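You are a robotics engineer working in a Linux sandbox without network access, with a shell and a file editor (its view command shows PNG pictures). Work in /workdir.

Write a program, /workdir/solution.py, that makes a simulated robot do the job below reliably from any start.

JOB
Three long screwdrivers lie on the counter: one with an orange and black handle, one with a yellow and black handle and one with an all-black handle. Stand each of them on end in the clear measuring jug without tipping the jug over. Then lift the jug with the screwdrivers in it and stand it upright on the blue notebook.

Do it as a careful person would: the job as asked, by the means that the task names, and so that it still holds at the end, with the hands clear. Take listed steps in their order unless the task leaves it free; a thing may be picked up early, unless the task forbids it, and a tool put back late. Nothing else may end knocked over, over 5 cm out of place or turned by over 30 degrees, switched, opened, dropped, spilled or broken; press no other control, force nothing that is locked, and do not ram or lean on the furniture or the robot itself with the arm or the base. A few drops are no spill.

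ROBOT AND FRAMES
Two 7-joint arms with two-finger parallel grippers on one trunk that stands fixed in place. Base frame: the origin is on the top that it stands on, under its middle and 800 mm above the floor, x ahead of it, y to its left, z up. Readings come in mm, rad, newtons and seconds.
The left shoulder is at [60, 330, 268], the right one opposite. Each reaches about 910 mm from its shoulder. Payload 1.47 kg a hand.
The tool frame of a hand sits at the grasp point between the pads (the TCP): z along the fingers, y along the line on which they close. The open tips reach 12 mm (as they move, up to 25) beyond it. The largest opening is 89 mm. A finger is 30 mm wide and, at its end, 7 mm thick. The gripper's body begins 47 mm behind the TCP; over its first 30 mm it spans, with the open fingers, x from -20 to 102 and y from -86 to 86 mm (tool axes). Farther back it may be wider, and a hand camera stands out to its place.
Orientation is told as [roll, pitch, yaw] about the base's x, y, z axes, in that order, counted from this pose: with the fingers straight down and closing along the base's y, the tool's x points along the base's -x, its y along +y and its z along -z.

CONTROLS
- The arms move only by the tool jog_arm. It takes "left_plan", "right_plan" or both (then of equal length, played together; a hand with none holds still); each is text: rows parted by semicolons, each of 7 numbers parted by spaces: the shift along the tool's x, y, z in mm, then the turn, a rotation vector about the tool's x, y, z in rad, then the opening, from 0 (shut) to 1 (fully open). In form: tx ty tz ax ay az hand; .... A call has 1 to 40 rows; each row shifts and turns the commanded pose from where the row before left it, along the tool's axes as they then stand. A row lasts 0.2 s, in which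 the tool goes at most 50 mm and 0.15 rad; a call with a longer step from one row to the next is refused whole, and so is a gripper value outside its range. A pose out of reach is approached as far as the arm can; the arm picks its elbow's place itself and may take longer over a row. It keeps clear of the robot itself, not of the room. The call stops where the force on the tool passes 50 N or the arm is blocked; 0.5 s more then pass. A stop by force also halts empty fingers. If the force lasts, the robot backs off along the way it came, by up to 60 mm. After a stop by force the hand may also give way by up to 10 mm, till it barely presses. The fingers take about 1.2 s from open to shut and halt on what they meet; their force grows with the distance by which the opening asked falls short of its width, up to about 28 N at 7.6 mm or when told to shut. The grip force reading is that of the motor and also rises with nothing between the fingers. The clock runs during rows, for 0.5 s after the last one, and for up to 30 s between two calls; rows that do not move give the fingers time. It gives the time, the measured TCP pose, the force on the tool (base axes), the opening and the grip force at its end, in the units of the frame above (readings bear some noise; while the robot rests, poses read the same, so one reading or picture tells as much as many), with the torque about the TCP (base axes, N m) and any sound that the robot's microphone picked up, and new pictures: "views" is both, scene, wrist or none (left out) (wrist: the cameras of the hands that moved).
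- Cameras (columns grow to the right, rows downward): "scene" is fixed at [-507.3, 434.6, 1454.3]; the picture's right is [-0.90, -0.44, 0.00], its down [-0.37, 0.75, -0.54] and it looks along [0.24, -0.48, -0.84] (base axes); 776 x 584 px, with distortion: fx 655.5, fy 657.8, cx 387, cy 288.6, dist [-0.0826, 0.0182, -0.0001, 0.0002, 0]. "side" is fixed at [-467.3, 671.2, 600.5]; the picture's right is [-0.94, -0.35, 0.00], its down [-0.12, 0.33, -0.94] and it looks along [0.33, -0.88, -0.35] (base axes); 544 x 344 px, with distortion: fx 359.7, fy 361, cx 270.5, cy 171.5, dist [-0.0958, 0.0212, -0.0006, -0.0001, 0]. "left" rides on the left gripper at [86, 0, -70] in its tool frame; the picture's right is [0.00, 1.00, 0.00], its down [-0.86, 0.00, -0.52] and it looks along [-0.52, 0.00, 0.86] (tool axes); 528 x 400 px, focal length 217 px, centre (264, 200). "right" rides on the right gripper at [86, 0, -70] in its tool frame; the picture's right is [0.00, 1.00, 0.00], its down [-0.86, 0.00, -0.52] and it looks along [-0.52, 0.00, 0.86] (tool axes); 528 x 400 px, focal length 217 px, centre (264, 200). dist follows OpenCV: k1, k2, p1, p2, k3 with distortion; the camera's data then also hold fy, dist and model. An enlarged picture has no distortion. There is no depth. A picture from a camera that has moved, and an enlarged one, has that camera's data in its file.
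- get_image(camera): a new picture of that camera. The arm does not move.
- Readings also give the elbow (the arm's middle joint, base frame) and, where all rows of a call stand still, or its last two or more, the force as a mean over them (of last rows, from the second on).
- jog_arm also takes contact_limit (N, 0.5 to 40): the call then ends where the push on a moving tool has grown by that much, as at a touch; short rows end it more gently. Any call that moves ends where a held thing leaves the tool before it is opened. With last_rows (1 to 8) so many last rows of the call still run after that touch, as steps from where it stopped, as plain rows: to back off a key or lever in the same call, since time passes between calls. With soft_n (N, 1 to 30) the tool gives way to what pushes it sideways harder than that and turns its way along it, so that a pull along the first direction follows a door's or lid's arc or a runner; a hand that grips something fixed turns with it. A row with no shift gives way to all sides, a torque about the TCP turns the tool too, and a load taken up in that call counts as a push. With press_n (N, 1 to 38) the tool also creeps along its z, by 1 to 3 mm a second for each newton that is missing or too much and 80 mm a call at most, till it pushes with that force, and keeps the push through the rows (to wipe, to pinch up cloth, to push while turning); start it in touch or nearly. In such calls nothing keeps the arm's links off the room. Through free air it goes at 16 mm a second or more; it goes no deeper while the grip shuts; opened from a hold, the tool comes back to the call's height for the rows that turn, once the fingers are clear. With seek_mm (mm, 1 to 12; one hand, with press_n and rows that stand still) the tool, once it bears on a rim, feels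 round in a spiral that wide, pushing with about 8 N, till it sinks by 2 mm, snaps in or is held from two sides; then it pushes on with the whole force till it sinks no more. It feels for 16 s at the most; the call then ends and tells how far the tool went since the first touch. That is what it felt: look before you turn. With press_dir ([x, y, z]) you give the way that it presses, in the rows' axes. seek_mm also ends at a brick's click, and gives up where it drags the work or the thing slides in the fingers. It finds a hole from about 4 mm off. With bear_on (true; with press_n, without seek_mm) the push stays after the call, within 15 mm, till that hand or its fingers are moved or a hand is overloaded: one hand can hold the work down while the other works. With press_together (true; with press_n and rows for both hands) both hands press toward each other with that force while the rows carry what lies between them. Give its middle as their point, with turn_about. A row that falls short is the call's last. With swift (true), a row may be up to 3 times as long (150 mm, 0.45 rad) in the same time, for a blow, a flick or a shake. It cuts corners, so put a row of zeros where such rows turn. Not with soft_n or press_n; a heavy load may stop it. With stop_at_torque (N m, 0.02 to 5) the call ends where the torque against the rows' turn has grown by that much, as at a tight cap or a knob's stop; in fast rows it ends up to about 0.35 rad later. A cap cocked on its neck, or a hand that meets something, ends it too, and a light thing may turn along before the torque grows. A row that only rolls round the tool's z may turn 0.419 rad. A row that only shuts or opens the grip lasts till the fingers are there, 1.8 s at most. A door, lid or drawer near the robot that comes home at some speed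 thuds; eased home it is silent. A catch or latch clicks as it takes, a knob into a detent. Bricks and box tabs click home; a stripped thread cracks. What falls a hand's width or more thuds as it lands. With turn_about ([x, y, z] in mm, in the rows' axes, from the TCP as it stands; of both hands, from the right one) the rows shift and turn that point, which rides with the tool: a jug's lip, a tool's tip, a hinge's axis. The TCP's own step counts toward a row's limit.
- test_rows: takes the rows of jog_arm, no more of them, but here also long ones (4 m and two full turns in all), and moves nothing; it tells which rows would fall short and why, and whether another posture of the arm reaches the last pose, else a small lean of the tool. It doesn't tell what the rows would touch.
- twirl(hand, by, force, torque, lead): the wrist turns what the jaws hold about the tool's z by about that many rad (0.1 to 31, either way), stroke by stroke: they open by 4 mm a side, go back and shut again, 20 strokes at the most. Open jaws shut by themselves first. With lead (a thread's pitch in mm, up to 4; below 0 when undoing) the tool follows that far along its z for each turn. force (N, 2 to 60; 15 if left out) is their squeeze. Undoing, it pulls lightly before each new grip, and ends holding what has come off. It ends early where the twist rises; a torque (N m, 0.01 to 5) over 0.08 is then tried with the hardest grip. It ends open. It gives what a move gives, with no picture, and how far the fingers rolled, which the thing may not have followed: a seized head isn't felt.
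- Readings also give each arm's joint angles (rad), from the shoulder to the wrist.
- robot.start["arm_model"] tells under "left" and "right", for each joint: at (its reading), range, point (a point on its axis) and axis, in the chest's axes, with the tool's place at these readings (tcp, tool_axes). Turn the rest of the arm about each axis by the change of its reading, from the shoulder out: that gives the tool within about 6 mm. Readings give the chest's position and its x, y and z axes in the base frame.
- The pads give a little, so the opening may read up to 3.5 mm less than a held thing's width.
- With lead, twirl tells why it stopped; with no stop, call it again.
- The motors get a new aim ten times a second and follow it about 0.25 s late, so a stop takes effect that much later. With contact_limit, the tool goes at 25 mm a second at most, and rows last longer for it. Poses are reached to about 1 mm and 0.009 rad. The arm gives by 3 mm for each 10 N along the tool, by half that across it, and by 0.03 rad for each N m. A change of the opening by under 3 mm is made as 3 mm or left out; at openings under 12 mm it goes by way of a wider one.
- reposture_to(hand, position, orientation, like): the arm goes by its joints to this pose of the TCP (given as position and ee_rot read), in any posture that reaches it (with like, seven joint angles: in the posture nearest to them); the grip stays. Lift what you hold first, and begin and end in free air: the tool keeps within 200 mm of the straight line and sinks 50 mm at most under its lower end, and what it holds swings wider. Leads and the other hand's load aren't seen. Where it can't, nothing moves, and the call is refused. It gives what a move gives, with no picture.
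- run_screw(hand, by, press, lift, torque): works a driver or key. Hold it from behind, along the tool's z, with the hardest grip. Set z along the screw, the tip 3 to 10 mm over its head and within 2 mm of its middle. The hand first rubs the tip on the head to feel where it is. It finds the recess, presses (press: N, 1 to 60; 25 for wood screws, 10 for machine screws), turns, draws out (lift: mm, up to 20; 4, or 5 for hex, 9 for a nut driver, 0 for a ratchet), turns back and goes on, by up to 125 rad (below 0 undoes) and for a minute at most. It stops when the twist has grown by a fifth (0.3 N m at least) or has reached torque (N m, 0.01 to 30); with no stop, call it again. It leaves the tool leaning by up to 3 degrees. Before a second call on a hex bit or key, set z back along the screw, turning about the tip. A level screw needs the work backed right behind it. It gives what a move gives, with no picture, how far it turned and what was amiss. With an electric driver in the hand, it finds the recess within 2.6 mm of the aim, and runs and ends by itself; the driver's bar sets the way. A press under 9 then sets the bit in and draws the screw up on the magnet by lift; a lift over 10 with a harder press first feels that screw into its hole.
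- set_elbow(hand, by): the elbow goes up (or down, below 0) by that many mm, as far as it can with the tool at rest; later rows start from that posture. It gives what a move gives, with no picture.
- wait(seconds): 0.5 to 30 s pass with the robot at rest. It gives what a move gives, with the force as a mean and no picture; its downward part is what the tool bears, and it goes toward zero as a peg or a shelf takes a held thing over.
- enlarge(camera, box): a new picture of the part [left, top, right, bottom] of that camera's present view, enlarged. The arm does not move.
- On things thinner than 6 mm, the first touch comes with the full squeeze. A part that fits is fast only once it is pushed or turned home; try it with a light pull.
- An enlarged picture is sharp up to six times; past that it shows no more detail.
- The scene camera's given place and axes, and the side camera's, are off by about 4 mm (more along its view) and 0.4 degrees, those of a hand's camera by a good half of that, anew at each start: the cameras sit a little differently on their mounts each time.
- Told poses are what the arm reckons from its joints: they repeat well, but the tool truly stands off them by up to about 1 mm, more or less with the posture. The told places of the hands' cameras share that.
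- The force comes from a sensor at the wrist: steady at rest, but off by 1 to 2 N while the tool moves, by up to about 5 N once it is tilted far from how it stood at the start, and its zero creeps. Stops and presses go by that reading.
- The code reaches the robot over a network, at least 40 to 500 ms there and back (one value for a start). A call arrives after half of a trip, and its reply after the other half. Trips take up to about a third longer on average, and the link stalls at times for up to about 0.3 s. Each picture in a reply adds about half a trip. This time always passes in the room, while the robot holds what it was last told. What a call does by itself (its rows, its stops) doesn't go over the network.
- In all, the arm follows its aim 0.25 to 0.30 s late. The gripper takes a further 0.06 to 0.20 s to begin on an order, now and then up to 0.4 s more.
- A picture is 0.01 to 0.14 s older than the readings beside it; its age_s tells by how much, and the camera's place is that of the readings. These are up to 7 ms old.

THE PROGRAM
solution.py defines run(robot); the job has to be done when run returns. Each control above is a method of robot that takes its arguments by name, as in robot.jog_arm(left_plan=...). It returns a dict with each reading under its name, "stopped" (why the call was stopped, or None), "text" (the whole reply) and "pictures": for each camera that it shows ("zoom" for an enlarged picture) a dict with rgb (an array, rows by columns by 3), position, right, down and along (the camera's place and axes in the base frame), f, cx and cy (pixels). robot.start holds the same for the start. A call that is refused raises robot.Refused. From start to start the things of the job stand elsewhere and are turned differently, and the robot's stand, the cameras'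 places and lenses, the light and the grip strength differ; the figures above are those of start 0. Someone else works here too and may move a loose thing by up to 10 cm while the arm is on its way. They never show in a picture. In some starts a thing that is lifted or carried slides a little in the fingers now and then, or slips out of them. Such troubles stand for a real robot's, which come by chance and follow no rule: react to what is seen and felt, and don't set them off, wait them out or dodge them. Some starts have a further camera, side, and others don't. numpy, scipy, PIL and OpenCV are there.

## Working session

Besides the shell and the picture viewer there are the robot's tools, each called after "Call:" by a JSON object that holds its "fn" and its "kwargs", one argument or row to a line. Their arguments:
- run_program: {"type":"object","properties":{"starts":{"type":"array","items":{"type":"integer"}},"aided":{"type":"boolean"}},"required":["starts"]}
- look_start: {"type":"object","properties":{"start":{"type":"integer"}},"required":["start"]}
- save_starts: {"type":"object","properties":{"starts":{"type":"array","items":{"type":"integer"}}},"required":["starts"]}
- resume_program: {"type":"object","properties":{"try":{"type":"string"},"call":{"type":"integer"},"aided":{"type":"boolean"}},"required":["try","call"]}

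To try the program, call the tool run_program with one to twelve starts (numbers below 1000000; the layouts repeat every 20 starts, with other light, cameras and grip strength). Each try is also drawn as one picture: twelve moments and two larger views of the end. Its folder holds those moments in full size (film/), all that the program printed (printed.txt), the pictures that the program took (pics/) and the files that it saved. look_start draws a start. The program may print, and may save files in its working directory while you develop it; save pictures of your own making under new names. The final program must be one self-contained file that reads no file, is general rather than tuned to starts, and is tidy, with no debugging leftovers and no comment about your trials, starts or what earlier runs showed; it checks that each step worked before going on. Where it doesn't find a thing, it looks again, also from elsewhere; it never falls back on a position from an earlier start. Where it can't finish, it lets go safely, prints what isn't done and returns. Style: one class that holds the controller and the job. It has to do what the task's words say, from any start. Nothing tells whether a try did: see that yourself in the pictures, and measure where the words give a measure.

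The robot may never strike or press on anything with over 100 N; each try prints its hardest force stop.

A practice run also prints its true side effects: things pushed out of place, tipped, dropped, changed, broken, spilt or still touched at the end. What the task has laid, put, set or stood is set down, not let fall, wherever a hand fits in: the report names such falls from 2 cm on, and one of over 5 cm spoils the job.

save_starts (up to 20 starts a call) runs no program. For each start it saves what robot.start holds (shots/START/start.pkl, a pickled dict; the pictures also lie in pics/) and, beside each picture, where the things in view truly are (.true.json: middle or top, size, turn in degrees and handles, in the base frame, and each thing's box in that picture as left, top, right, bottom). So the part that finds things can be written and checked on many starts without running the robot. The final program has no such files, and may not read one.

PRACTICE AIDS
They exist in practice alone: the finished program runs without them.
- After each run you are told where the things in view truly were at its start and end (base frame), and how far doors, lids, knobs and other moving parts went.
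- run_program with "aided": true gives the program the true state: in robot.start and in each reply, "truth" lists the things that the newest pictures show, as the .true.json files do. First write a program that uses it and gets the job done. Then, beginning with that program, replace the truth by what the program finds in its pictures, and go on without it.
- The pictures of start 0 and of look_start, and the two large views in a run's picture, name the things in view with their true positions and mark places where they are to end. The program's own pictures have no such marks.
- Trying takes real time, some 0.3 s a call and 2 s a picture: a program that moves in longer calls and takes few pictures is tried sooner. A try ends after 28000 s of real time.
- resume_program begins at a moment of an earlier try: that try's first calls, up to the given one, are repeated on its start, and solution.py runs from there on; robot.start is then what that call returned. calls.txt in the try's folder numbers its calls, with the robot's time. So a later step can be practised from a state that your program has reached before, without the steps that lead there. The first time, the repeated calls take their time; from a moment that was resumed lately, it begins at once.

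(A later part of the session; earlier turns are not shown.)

```bash
cd /workdir && wc -l src/*.py && cat src/1_head.py && cat src/2_motion.py
```

```text
  193 src/1_head.py
  382 src/2_motion.py
  294 src/3_vision.py
  573 src/4_job.py
    4 src/5_tail.py
 1446 total
"""Stand three screwdrivers in the measuring jug, then stand the jug on the notebook.

Things are found by fitting their shapes to the pictures. Each screwdriver is taken near the butt, lowered
tip first until it touches the jug's floor, and left leaning on the rim. The jug is then pinched at a free
part of its wall and carried low. All moves are planned against a sphere model of the robot and a height
map of the counter. Lengths are in mm, angles in rad, and poses are 4 x 4 matrices in the base frame.
"""
import itertools

import cv2
import numpy as np
from scipy import ndimage, signal
from scipy.spatial.transform import Rotation

UP = np.array([0.0, 0.0, 1.0])
HANDS = ("left", "right")
NO_SPHERES = np.zeros((0, 4))

# The robot. Capsules are (end, end, radius); the arm's are given per link for the right arm at zero
# joint angles, from the shoulder. The left arm is its mirror image.
TOOL_AT_REST = np.diag([-1.0, 1.0, -1.0])
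FULL_GAP = 89.0
CAMERA_IN_TOOL = np.array([86.0, 0.0, -70.0])
JOINT_LEVERS = np.array([600.0, 600.0, 450.0, 500.0, 250.0, 300.0, 150.0])
LINK_CAPSULES = {
    0: [((0, 0, -232), (0, 0, -110), 48), ((-55, 0, -243), (-80, 0, -243), 24)],
    1: [((0, 0, -75), (0, 0, 0), 50), ((0, 30, 0), (0, 30, 0), 52)],
    2: [((0, 75, 0), (0, 80, 100), 50), ((0, 40, 108), (0, 0, 115), 50), ((0, 0, 150), (0, 0, 190), 48)],
    3: [((10, 0, 225), (20, 0, 260), 47), ((52, 0, 293), (52, 0, 293), 47)],
    4: [((52, -34, 293), (52, -68, 293), 47), ((32, -67, 316), (-25, -65, 385), 46),
        ((-25, -32, 392), (-25, 0, 400), 45), ((-25, 0, 440), (-25, 0, 480), 44)],
    5: [((-25, -15, 505), (-25, -58, 575), 40), ((-25, -60, 605), (-25, -62, 635), 40)],
    6: [((-25, 0, 635), (-101, 0, 630), 44), ((-101, 0, 660), (-101, 0, 720), 42)],
}
MAST_CAPSULES = [((0, 0, 25), (0, 0, 60), 50), ((-90, 0, 100), (50, 0, 100), 40), ((0, 0, 100), (-162, 0, 695), 26),
                 ((-162, 0, 695), (-164, 0, 860), 30)]
MAST_HEAD = np.array([(-164.0, 0.0, 840.0, 135.0)])
HAND_BODY = np.array([(0, -24, -72, 29), (0, 24, -72, 29), (0, 0, -70, 27), (0, -20, -100, 33), (0, 20, -100, 33),
                      (0, -14, -128, 35), (0, 14, -128, 35), (0, -45, -166, 13), (0, 45, -166, 13),
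                      (-45, 0, -92, 22), (-45, 0, -112, 22), (45, 0, -115, 10), (62, 0, -102, 10),
                      (86, 0, -84, 21)], float)
FINGER_SPHERES = 18
ARM_MARGIN, TRAVEL_MARGIN, BODY_MARGIN = 12.0, 25.0, 36.0
# Between these joint angles, and with the tool below this height, the arm takes just the posture that is asked.
EASY_JOINTS = np.array([(-2.7, -0.9, -2.7, 1.0, -2.7, -1.1, -2.7), (2.7, 0.9, 2.7, 2.85, 2.7, 2.2, 2.7)])
EASY_HEIGHT = 680.0
# Parts of one arm that must stay apart: (from this link outwards, from the links in this range, by this much).
SELF_MARGINS = ((4, 0, 2, 8.0), (6, 0, 2, BODY_MARGIN), (5, 2, 3, 25.0), (6, 3, 4, 8.0), (7, 4, 6, 8.0))

# The things. A screwdriver's pose is (butt, unit axis towards the tip); stations are counted from the butt.
DRIVERS = {
    "orange": {"length": 204.0, "shaft": 3.0, "end": 3.0, "station": 32.0},
    "yellow": {"length": 214.0, "shaft": 3.0, "end": 3.0, "station": 36.0},
    "black": {"length": 229.0, "shaft": 3.8, "end": 7.0, "station": 40.0},
}
HANDLE_PROFILE = ([0, 2, 6, 12, 55, 70, 83, 98, 104, 107], [4, 10, 14.5, 16.7, 16.3, 14.5, 12.5, 13.5, 12, 5])
HANDLE_SEAMS, HANDLE_SPHERES, LYING_HEIGHT = (17.5, 83.0), 7, 15.5
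# The jug's pose is (x, y, direction of its handle, height of its foot).
JUG_HEIGHT, JUG_FLOOR, RIM_RADIUS, FOOT_RADIUS = 145.0, 3.0, 59.0, 49.0
JUG_CAPSULES = [((68, 0, 127), (88, 0, 125), 12), ((93, 0, 112), (93, 0, 42), 12),
                ((-56, -20, 141), (-68, 0, 141), 5), ((-56, 20, 141), (-68, 0, 141), 5)]
NOTEBOOK_HALF, NOTEBOOK_TOP = np.array([77.5, 105.0]), 13.0

# The map of the room.
CELL, MAP_HALF, MAP_TOP, FLAT_CLUTTER = 10.0, 1100.0, 200.0, 20.0
END_WALL_GAP = 85.0

# Matches that count as seen.
SEEN_LYING, SEEN_STANDING, SEEN_NOTEBOOK = 0.42, 0.35, 0.55
SEEN_HELD, GLIMPSED_HELD, SEEN_JUG, GLIMPSED_JUG = 0.6, 0.36, 0.33, 0.25

# The hand's openings, and how the job is done.
PICK_GAPS, RELEASE_GAP, PINCH_GAP = (62.0, 48.0), 60.0, 28.0
HOVER, CARRY_HEIGHT, PINCH_DEPTH = 85.0, 38.0, 10.0
MOST_SETBACKS = 9


def unit(vectors):
    vectors = np.asarray(vectors, float)
    return vectors / np.maximum(np.linalg.norm(vectors, axis=-1, keepdims=True), 1e-9)


def heading(angles):
    angles = np.asarray(angles, float)
    return np.stack([np.cos(angles), np.sin(angles), np.zeros_like(angles)], -1)


def bearing(vectors):
    return np.arctan2(vectors[..., 1], vectors[..., 0])


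def angle_between(a, b):
    return np.abs((a - b + np.pi) % (2 * np.pi) - np.pi)


def lattice(*values):
    return np.array(list(itertools.product(*values)), float)


def ramp(values, zero, one):
    return np.clip((values - zero) / (one - zero), 0.0, 1.0)


def rim_radius(from_spout):
    return RIM_RADIUS + 11.8 * np.exp(-(from_spout / 0.3) ** 2)


def make_pose(origin, z_axis, x_hint):
    """Poses with the given z axes and with x axes as near to the hints as can be."""
    origin, z_axis, x_hint = np.broadcast_arrays(origin, unit(z_axis), x_hint)
    y_axis = unit(np.cross(z_axis, x_hint))
    pose = np.zeros(origin.shape[:-1] + (4, 4))
    pose[..., :3, :] = np.stack([np.cross(y_axis, z_axis), y_axis, z_axis, origin], -1)
    pose[..., 3, 3] = 1.0
    return pose


def shifted(pose, shift):
    pose = np.array(pose)
    pose[..., :3, 3] += shift
    return pose


def placed(pose, spheres):
    """Spheres (x, y, z, radius), given in a pose's frame, in the frame that the pose is given in."""
    centres = spheres[:, :3] @ np.swapaxes(pose[..., :3, :3], -1, -2) + pose[..., None, :3, 3]
    return np.concatenate([centres, np.broadcast_to(spheres[:, 3:], centres.shape[:-1] + (1,))], -1)


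def carried(pose, driver):
    """A screwdriver's butt and axis, given in a pose's frame, in the frame that the pose is given in."""
    return pose[:3, :3] @ driver[0] + pose[:3, 3], pose[:3, :3] @ driver[1]


def capsule_spheres(capsules):
    rows = []
    for start, end, radius in capsules:
        count = int(np.ceil(np.linalg.norm(np.subtract(end, start)) / (0.9 * radius + 3))) + 1
        rows += [(*centre, radius) for centre in np.linspace(start, end, count)]
    return np.array(rows)


def sphere_gaps(spheres, others):
    """The distance from each sphere's surface to the nearest surface among the others."""
    spheres, others = spheres.astype(np.float32), others.astype(np.float32)
    a, b = spheres[..., :3], others[..., :3]
    squares = a @ (-2 * np.swapaxes(b, -1, -2)) + (a * a).sum(-1)[..., None] + (b * b).sum(-1)[..., None, :]
    return (np.sqrt(np.abs(squares)) - others[..., None, :, 3]).min(-1, initial=1e3) - spheres[..., 3]


def best_of(fits):
    return max(fits, key=lambda fit: fit[0])


def refine(score, guess, steps, rounds=6):
    """Climb from a guess to the nearest peak of a score that takes many parameter rows at once."""
    offsets = lattice(*[(0, -1, 1)] * len(guess)) * steps
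    for _ in range(rounds):
        for _ in range(3):
            values = score(guess + offsets)
            guess = guess + offsets[values.argmax()]
            if values.argmax() == 0:
                break
        offsets = offsets * 0.55
    return values.max(), guess


class ScrewdriverJob:
    """The controller and the job. A step that fails raises RuntimeError and is tried anew by its caller."""

    def __init__(self, robot):
        self.robot = robot
        self.readings = dict(robot.start)
        self.random = np.random.default_rng(0)
        self.arms = {hand: self.read_arm(hand) for hand in HANDS}
        self.opening = {hand: FULL_GAP for hand in HANDS}
        self.load = {hand: NO_SPHERES for hand in HANDS}
        self.lying, self.standing = {}, {}
        self.jug = self.notebook = self.held = self.busy_hand = None
        self.scene_error = np.zeros(2)
        self.setbacks = dict.fromkeys([*DRIVERS, "jug"], 0)
        self.variety = 0.0
        self.dead_ends, self.bumps = [], NO_SPHERES
        self.finished = False
        scene = robot.start["pictures"]["scene"]
        self.focus = scene["position"] - scene["along"] * scene["position"][2] / scene["along"][2]
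        ticks = np.arange(-MAP_HALF, MAP_HALF + 1, CELL)
        self.cells = lattice(ticks, ticks, [0]).reshape(len(ticks), len(ticks), 3)
        self.heights = np.full(self.cells.shape[:2], MAP_TOP)
        self.counter = np.zeros(self.cells.shape[:2], bool)
        self.extent = self.clutter_distance = None
        self.walls = []


    # ------------------------------------------------------------------ readings and kinematics

    def call(self, control, **arguments):
        reply = getattr(self.robot, control)(**arguments)
        self.readings.update(reply)
        return reply

    def joints(self, hand):
        return np.array(self.readings[hand + "_joint angles"], float)

    def gap(self, hand):
        return self.readings[hand + "_finger_gap"]

    def pose(self, hand):
        pose = np.eye(4)
        pose[:3, :3] = Rotation.from_euler("xyz", self.readings[hand + "_ee_rot"]).as_matrix() @ TOOL_AT_REST
        pose[:3, 3] = self.readings[hand + "_position"]
        return pose

    def borne_weight(self, hand):
        return -self.call("wait", seconds=0.6)[hand + "_wrist_force"][2]

    def read_arm(self, hand):
        """The arm's joint screws, limits and link spheres, all in the base frame at the model's readings."""
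        model = self.robot.start["arm_model"][hand]
        axes, points = unit(model["axis"]), np.array(model["point"]) + self.robot.start["chest position"]
        twists = np.zeros((7, 4, 4))
        twists[:, :3, :3] = np.cross(np.eye(3), axes[:, None])
        twists[:, :3, 3] = np.cross(points, axes)
        tool = make_pose(np.add(model["tcp"], self.robot.start["chest position"]), model["tool_axes"][2],
                         model["tool_axes"][0])
        limits = np.array(model["range"]) + [0.1, -0.1]
        limits[3, 0] = 0.6
        arm = {"axes": axes, "points": points, "twists": twists, "tool": tool, "at": np.array(model["at"]),
               "limits": limits, "shoulder": points[0]}
        upright = self.link_frames(arm, np.zeros(7))
        arm["links"] = [placed(np.linalg.inv(upright[link]),
                               capsule_spheres(capsules) * [1, np.sign(axes[0, 2]), 1, 1] + [*points[0], 0])
                        for link, capsules in LINK_CAPSULES.items()]
        arm["first"] = np.cumsum([0] + [len(spheres) for spheres in arm["links"]])
        return arm

    @staticmethod
    def link_frames(arm, joints):
        """How each of the seven links has moved, and as an eighth frame the tool's pose."""
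        turn = (joints - arm["at"])[..., None, None]
        steps = np.eye(4) + np.sin(turn) * arm["twists"] + (1 - np.cos(turn)) * (arm["twists"] @ arm["twists"])
        frames = [np.broadcast_to(np.eye(4), joints.shape[:-1] + (4, 4))]
        for joint in range(7):
            frames.append(frames[-1] @ steps[..., joint, :, :])
        frames[7] = frames[7] @ arm["tool"]
        return np.stack(frames, -3)

    def tool_pose(self, hand, joints):
        return self.link_frames(self.arms[hand], joints)[..., 7, :, :]

    def jacobian(self, hand, joints):
        """The tool's poses and Jacobians, with shifts counted in units of 300 mm."""
        arm = self.arms[hand]
        frames = self.link_frames(arm, joints)
        axes = (frames[:, :7, :3, :3] @ arm["axes"][..., None])[..., 0]
        points = (frames[:, :7, :3, :3] @ arm["points"][..., None])[..., 0] + frames[:, :7, :3, 3]
        shifts = np.cross(axes, frames[:, 7:, :3, 3] - points) / 300
        return frames[:, 7], np.concatenate([shifts, axes], -1).swapaxes(1, 2)

    def solve(self, hand, goals, seeds, rounds):
        """Joint angles near the seeds that reach the goal poses, and which of them do."""
        low, high = self.arms[hand]["limits"].T
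        joints, errors = np.array(seeds), np.ones(len(seeds))
        active = np.arange(len(seeds))
        for _ in range(rounds):
            poses, jacobians = self.jacobian(hand, joints[active])
            turns = Rotation.from_matrix(goals[active, :3, :3] @ poses[:, :3, :3].swapaxes(1, 2)).as_rotvec()
            error = np.concatenate([(goals[active, :3, 3] - poses[:, :3, 3]) / 300, turns], -1)
            errors[active] = np.linalg.norm(error, axis=1)
            going = errors[active] > 1e-3
            active, error, jacobians = active[going], error[going], jacobians[going]
            if not len(active):
                break
            damping = (1e-3 + 0.03 * errors[active, None, None]) * np.eye(6)
            step = jacobians.swapaxes(1, 2) @ np.linalg.solve(jacobians @ jacobians.swapaxes(1, 2) + damping,
                                                              error[..., None])
            joints[active] = np.clip(joints[active] + np.clip(step[..., 0], -0.5, 0.5), low, high)
        return joints, errors < 4e-3

    # ------------------------------------------------------------------ shapes and clearances

    @staticmethod
    def hand_spheres(gap):
        """The hand in the tool's frame; the fingers come first."""
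        half, reach = gap / 2, 25 - 13 * (min(gap, FULL_GAP) / FULL_GAP) ** 2.7
        finger = [(x, half + 3.5, reach - 4, 4) for x in (-11.5, 0, 11.5)]
        finger += [(x, half + 6, reach - back, 7) for x in (-8.5, 8.5) for back in (15, 30)]
        finger += [(x, half + 10, reach - 46, 10) for x in (-6, 6)]
        knuckle = [(0, half + 25, reach - 61, 12), (0, 42 + 0.39 * gap, reach - 69 - 0.14 * gap, 12)]
        parts = [np.array(part) * [1, side, 1, 1] for part in (finger, knuckle) for side in (-1, 1)]
        return np.vstack(parts + [HAND_BODY])

    @staticmethod
    def driver_spheres(name, driver):
        size = DRIVERS[name]
        handle, shaft = np.linspace(15, 96, HANDLE_SPHERES), np.linspace(112, size["length"] - size["end"], 14)
        radii = np.r_[np.interp(handle, *HANDLE_PROFILE) + 0.5, np.full(14, size["shaft"] + 1)]
        radii[-3:] = size["end"] + 1
        return np.c_[driver[0] + np.r_[handle, shaft][:, None] * driver[1], radii]

    @staticmethod
    def jug_pose(jug):
        return make_pose([jug[0], jug[1], jug[3]], UP, heading(jug[2]))

    def jug_spheres(self):
        """The jug and what stands in it, as a load."""
        rings = [np.c_[heading(np.arange(12) * np.pi / 6) * (radius - 15) + height * UP, np.full(12, 17.0)]
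                 for radius, height in ((FOOT_RADIUS, 17), (54, 70), (RIM_RADIUS, 130))]
        body = placed(self.jug_pose(self.jug), np.vstack(rings + [capsule_spheres(JUG_CAPSULES)]))
        return np.vstack([body] + [self.driver_spheres(*item) for item in self.standing.items()])

    def arm_spheres(self, hand, joints, tool_spheres):
        arm = self.arms[hand]
        frames = self.link_frames(arm, joints)
        return np.concatenate([placed(frames[..., link, :, :], spheres)
                               for link, spheres in enumerate(arm["links"] + [tool_spheres])], -2)

    def present_spheres(self, hand):
        return self.arm_spheres(hand, self.joints(hand), self.tool_spheres(hand))

    def room_gaps(self, hand, spheres, without=(), low=False):
        """Each sphere's clearance from all but this arm. With low, the counter's top is left out."""
        other = HANDS[hand == "left"]
        solids = [capsule_spheres(MAST_CAPSULES), MAST_HEAD, self.present_spheres(other) + [0, 0, 0, BODY_MARGIN]]
        solids += [self.driver_spheres(name, driver) for name, driver in self.lying.items() if name not in without]
        centres, radii = spheres[..., :3], spheres[..., 3]
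        distance = np.full(radii.shape, 1e3)
        if self.jug is not None and "jug" not in without:
            solids += [placed(self.jug_pose(self.jug), capsule_spheres(JUG_CAPSULES))]
            solids += [self.driver_spheres(*item) for item in self.standing.items()]
            height = centres[..., 2] - self.jug[3]
            level = np.clip(height, 0, JUG_HEIGHT)
            wall = FOOT_RADIUS + (RIM_RADIUS - FOOT_RADIUS) * level / JUG_HEIGHT
            distance = np.hypot(np.linalg.norm(centres[..., :2] - self.jug[:2], axis=-1) - wall, height - level) - 1.5
        for normal, offset in self.walls:
            distance = np.minimum(distance, offset - centres @ normal)
        if not low:
            distance = np.minimum(distance, centres[..., 2] - FLAT_CLUTTER / 2)
        index = np.moveaxis((centres + [MAP_HALF, MAP_HALF, 0]) / CELL, -1, 0)
        distance = np.minimum(distance, ndimage.map_coordinates(self.clutter_distance, index, order=1, cval=1e3))
        solids, flat = np.vstack(solids), centres.reshape(-1, 3)
        near = (np.abs(solids[:, :3] - np.clip(solids[:, :3], flat.min(0), flat.max(0))) < 150).all(1)
        return np.minimum(distance - radii, sphere_gaps(spheres, solids[near]))

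    def tool_clearance(self, hand, poses, tool_spheres, without=(), low=False):
        """The clearance of the hand and its load. With low, the fingers and the load may near the counter."""
        spheres = placed(poses, tool_spheres)
        gaps = self.room_gaps(hand, spheres, without, low).min(-1)
        if low:
            body = spheres[..., FINGER_SPHERES:len(self.hand_spheres(0)), :]
            gaps = np.minimum(gaps, (body[..., 2] - body[..., 3]).min(-1) - FLAT_CLUTTER / 2)
        return gaps

    def arm_clearance(self, hand, joints, tool_spheres):
        """The links' clearance from the room, and the clearance of the whole arm from itself."""
        first = self.arms[hand]["first"]
        spheres = self.arm_spheres(hand, joints, tool_spheres)
        room = self.room_gaps(hand, spheres[..., first[2]:first[7], :]).min(-1) - ARM_MARGIN
        own = [sphere_gaps(spheres[..., first[outer]:, :], spheres[..., first[low]:first[high], :]).min(-1) - margin
               for outer, low, high, margin in SELF_MARGINS]
        return room, np.min(own, 0)

    def tool_spheres(self, hand):
        return np.vstack([self.hand_spheres(self.gap(hand)), self.load[hand]])

    # ------------------------------------------------------------------ planning

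    def follow(self, hand, legs, starts, tool_spheres):
        """The cost of following each leg (a run of poses) from a posture; infinite where the arm cannot."""
        low, high = self.arms[hand]["limits"].T
        costs, joints = np.zeros(len(legs)), np.array(starts)
        alive = np.arange(len(legs))
        for step in range(legs.shape[1]):
            solved, reached = self.solve(hand, legs[alive, step], joints[alive], 12)
            reached &= np.abs(solved - joints[alive]).max(1) < 0.7
            costs[alive[~reached]] = np.inf
            alive, solved = alive[reached], solved[reached]
            if not len(alive):
                break
            room, own = self.arm_clearance(hand, solved, tool_spheres)
            slack = np.minimum(solved - low, high - solved).min(1)
            agility = np.linalg.svd(self.jacobian(hand, solved)[1], compute_uv=False)[:, -1]
            cost = 2 * (ramp(room, 50, 0) ** 2 + ramp(own, 20, 0) + ramp(slack, 0.25, 0) + ramp(agility, 0.2, 0.05))
            costs[alive] = np.maximum(costs[alive], np.where(np.minimum(room, own) > 0, cost, np.inf))
            joints[alive] = solved
            alive = alive[np.isfinite(costs[alive])]
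            if not len(alive):
                break
        return costs

    def postures(self, hand, legs, tool_spheres, tries=14, travel=0.35):
        """For each leg the best posture to begin it in, with its cost including the way there."""
        arm, present = self.arms[hand], self.joints(hand)
        goals = np.repeat(legs, tries, 0)
        seeds = self.random.uniform([-3, -1.2, -3, 1.2, -2, 0.3, -3], [3, 1.2, 3, 2.8, 2, 2.2, 3], (len(goals), 7))
        outward = bearing(goals[:, 0, :3, 3] - arm["shoulder"]) * np.sign(arm["axes"][0, 2])
        seeds[:, 2] = (outward - seeds[:, 0] + np.pi) % (2 * np.pi) - np.pi
        seeds[::tries] = present
        seeds[1::tries, :6] = present[:6]
        joints, reached = self.solve(hand, goals[:, 0], np.clip(seeds, *arm["limits"].T), 35)
        costs = np.full(len(goals), np.inf)
        if reached.any():
            costs[reached] = self.follow(hand, goals[reached], joints[reached], tool_spheres)
        costs += 3 * np.abs(joints - np.clip(joints, *EASY_JOINTS)).sum(1) + travel * self.effort(present, joints)
        best = costs.reshape(-1, tries).argmin(1) + np.arange(len(legs)) * tries
        return joints[best], costs[best]

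    def ranked(self, hand, legs, costs, tool_spheres, batches=10, travel=0.35):
        """The reachable ones among the cheapest legs, best first, as (cost, index, posture)."""
        costs = costs + self.variety * self.random.random(len(costs))
        for pose in self.dead_ends:
            costs += 3 * ramp(np.linalg.norm((legs - pose) * [120, 120, 120, 1], axis=(2, 3)).min(1), 70, 10)
        order, found = np.argsort(costs)[:min(batches * 40, np.isfinite(costs).sum())], []
        for first in range(0, len(order), 40):
            batch = order[first:first + 40]
            if len(found) > 3 and found[0][0] < costs[batch[0]] + 1.2:
                break
            joints, extra = self.postures(hand, legs[batch], tool_spheres, travel=travel)
            found += [item for item in zip(costs[batch] + extra, batch, joints) if np.isfinite(item[0])]
            found.sort(key=lambda item: item[0])
        return found

    @staticmethod
    def effort(start, end):
        return np.linalg.norm((np.asarray(end) - start) * JOINT_LEVERS, axis=-1) / 400

    def between(self, start, end):
        return np.linspace(start, end, int(20 * self.effort(start, end)) + 2)

    def route(self, hand, goal):
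        """Postures that lead clear of everything to the goal (two random trees that meet), or None."""
        start, spheres = self.joints(hand), self.tool_spheres(hand)
        ends = np.array([start, goal])
        lowest = min(self.tool_pose(hand, ends)[:, 2, 3].min() - 50, 300)

        def margins(joints):
            poses = self.tool_pose(hand, joints)
            room, own = self.arm_clearance(hand, joints, spheres)
            level = np.minimum(poses[:, 2, 3] - lowest, EASY_HEIGHT - poses[:, 2, 3])
            return np.stack([self.tool_clearance(hand, poses, spheres), room, own, level], -1)

        wanted = np.array([TRAVEL_MARGIN, TRAVEL_MARGIN, 0.0, 0.0])
        shortfall = np.maximum(wanted + 3 - margins(ends), 0)

        def clear_part(a, b):
            joints = self.between(a, b)
            nearness = ramp(self.effort(ends, joints[:, None]), 0.9, 0.25)
            blocked = (margins(joints) < wanted - (nearness[..., None] * shortfall).max(1)).any(1)
            return joints[:blocked.argmax()] if blocked.any() else joints

        def is_clear(a, b):
            return len(clear_part(a, b)) == len(self.between(a, b))

        def grow(tree, target):
            nearest = min(tree, key=lambda path: self.effort(path[-1], target))
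            part = clear_part(nearest[-1], target)
            arrived = len(part) > 0 and np.allclose(part[-1], target)
            if arrived or len(part) > 5:
                tree.append(nearest + [part[-1 if arrived else -3]])
                return tree[-1], arrived
            return None, False

        if is_clear(start, goal):
            return [goal]
        trees, paths = ([[start]], [[goal]]), []
        for attempt in range(400):
            sample = start + (goal - start) * self.random.random() + self.random.normal(0, 0.25 + attempt / 150, 7)
            grown, _ = grow(trees[attempt % 2], np.clip(sample, *EASY_JOINTS))
            if grown:
                met, arrived = grow(trees[1 - attempt % 2], grown[-1])
                if arrived:
                    paths.append(met + grown[-2::-1] if attempt % 2 else grown + met[-2::-1])
            if len(paths) >= 4 or (paths and attempt > 100):
                break
        if not paths:
            return None
        path = min(paths, key=lambda path: self.effort(path[:-1], path[1:]).sum())
        path = [point for a, b in zip(path, path[1:]) for point in np.linspace(a, b, 4)[1:]]
        corners = [start]
        while path:
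            skip = next((k for k in range(len(path) - 1, 0, -1) if is_clear(corners[-1], path[k])), 0)
            corners.append(path[skip])
            path = path[skip + 1:]
        return corners[1:]

    # ------------------------------------------------------------------ moving

    def stride(self, hand, corner):
        """Go towards a posture as far as the tool's way is nearly straight. Returns the posture aimed at, or None."""
        start = self.joints(hand)
        for share in (1.0, 0.5, 0.33, 0.2, 0.1):
            end = start + share * (corner - start)
            poses = self.tool_pose(hand, np.linspace(start, end, 9))
            way = poses[:, :3, 3]
            bow = np.linalg.norm(way - np.linspace(way[0], way[-1], 9), axis=1).max()
            if bow > 100 or way[:, 2].min() < min(way[0, 2], way[-1, 2]) - 30 or np.abs(end - start).max() > 2.2:
                continue
            angles = Rotation.from_matrix(poses[-1, :3, :3] @ TOOL_AT_REST).as_euler("xyz")
            try:
                reply = self.call("reposture_to", hand=hand, position=way[-1].tolist(), orientation=angles.tolist(),
                                  like=end.tolist())
            except self.robot.Refused:
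                continue
            if reply["stopped"]:
                raise RuntimeError(reply["stopped"])
            return end
        return None

    def travel(self, hand, corners):
        """Go by the joints through the postures. Returns False if the arm does not get there."""
        for _ in range(25):
            aim = self.stride(hand, corners[0]) if corners else None
            if aim is None:
                return False
            corners = corners[np.allclose(aim, corners[0]):]
            if not corners:
                return True
            if np.abs(self.joints(hand) - aim).max() > 0.25:
                corners = self.route(hand, corners[-1])
        return False

    def travel_to_best(self, hand, options):
        """Go to the best of the ranked options, counting detours against them, and return its index."""
        for _ in range(3):
            start, ways = self.joints(hand), []
            for rank, (cost, _, posture) in enumerate(options[:8]):
                if ways and cost > min(ways)[0] - 0.2:
                    break
                corners = self.route(hand, posture)
                if corners:
                    detour = self.effort([start] + corners[:-1], corners).sum() - self.effort(start, posture)
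                    ways.append((cost + 0.5 * detour, rank, corners))
            if ways and self.travel(hand, min(ways)[2]):
                return options[min(ways)[1]][1]
            options = options[min(ways)[1] + 1 if ways else 8:]
        raise RuntimeError(f"the {hand} arm finds no way")

    def glide(self, hand, poses, step=25.0, touch=None):
        """Move the tool along straight lines through the poses, or until a touch. Returns whether it arrived."""
        rows, present = [], self.pose(hand)
        for pose in poses:
            shift = pose[:3, 3] - present[:3, 3]
            turn = Rotation.from_matrix(present[:3, :3].T @ pose[:3, :3]).as_rotvec()
            count = int(max(np.linalg.norm(shift), np.linalg.norm(turn) * 250) / step) + 1
            for row in range(count):
                axes = present[:3, :3] @ Rotation.from_rotvec(turn * row / count).as_matrix()
                rows.append([*(shift @ axes / count), *(turn / count), self.opening[hand] / FULL_GAP])
            present = pose
        stopped = self.play(hand, rows, **({"contact_limit": touch} if touch else {}))
        return not stopped and np.linalg.norm(self.pose(hand)[:3, 3] - present[:3, 3]) < 5

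    def lower(self, hand, depth, touch):
        """Lower the hand, at most by a depth, until its load rests on something. Returns whether it does."""
        goal, weight = shifted(self.pose(hand), -depth * UP), self.borne_weight(hand)
        for _ in range(5):
            height = self.pose(hand)[2, 3]
            if self.glide(hand, [goal], step=1.8, touch=touch):
                return False
            if height - self.pose(hand)[2, 3] < 2 or self.borne_weight(hand) < weight - 0.7:
                break
        return True

    def play(self, hand, rows, **options):
        for first in range(0, len(rows), 40):
            plan = "; ".join(" ".join(f"{value:.4f}" for value in row) for row in rows[first:first + 40])
            stopped = self.call("jog_arm", **{hand + "_plan": plan}, **options)["stopped"]
            if stopped:
                return stopped
        return None

    def set_opening(self, hand, gap):
        if gap != self.opening[hand]:
            self.opening[hand] = gap
            self.play(hand, [[0, 0, 0, 0, 0, 0, gap / FULL_GAP]])
```

```bash
cd /workdir && ps aux | grep -c fake; cat dev/build.sh dev/fakeall.sh; cat /tmp/p.py
```

```text
1
cd /workdir; cat src/1_head.py src/2_motion.py src/3_vision.py src/4_job.py src/5_tail.py > solution.py
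if [ "$1" = dev ]; then cat dev/devtail.py >> solution.py; fi
python -c "import ast;ast.parse(open('/workdir/solution.py').read())" && wc -l solution.py
cd /workdir; export OMP_NUM_THREADS=1; (python dev/fake.py 0 1 2 3 4 5 6 7 8 9 > /tmp/f1.txt 2>&1 & python dev/fake.py 10 11 12 13 14 15 16 17 18 19 > /tmp/f2.txt 2>&1; wait); cat /tmp/f1.txt /tmp/f2.txt | sed -E 's/ +opts +/ /; s/ cost / /; s/ moves ([0-9]+) \(.*/ m\1/; s/bring_over_jug/S/; s/pick_up/P/; s/park/K/; s/move_jug/J/' | tr -s ' ' | tr '\n' '|' | sed 's/start/\nstart/g'
import sys; sys.argv=['x']; exec(open('/workdir/dev/fake.py').read())
i=13; r=Fake(S(i)); j=J(r); r.j=j; j.T=truth(i); j.i=i
o=J.route
def route(s,h,goal):
    t=time.time(); c=o(s,h,goal)
    if c is None or time.time()-t>1:
        sp=s.tool_spheres(h); E=np.array([s.joints(h),goal]); P=s.tool_pose(h,E)
        print('route',c and len(c),'%.1fs'%(time.time()-t),E.round(1),P[:,:3,3].round(),s.tool_clearance(h,P,sp),s.arm_clearance(h,E,sp)); s.nn=getattr(s,'nn',0)+1
        if s.nn>2: sys.exit()
    return c
J.route=route; j.run()
```

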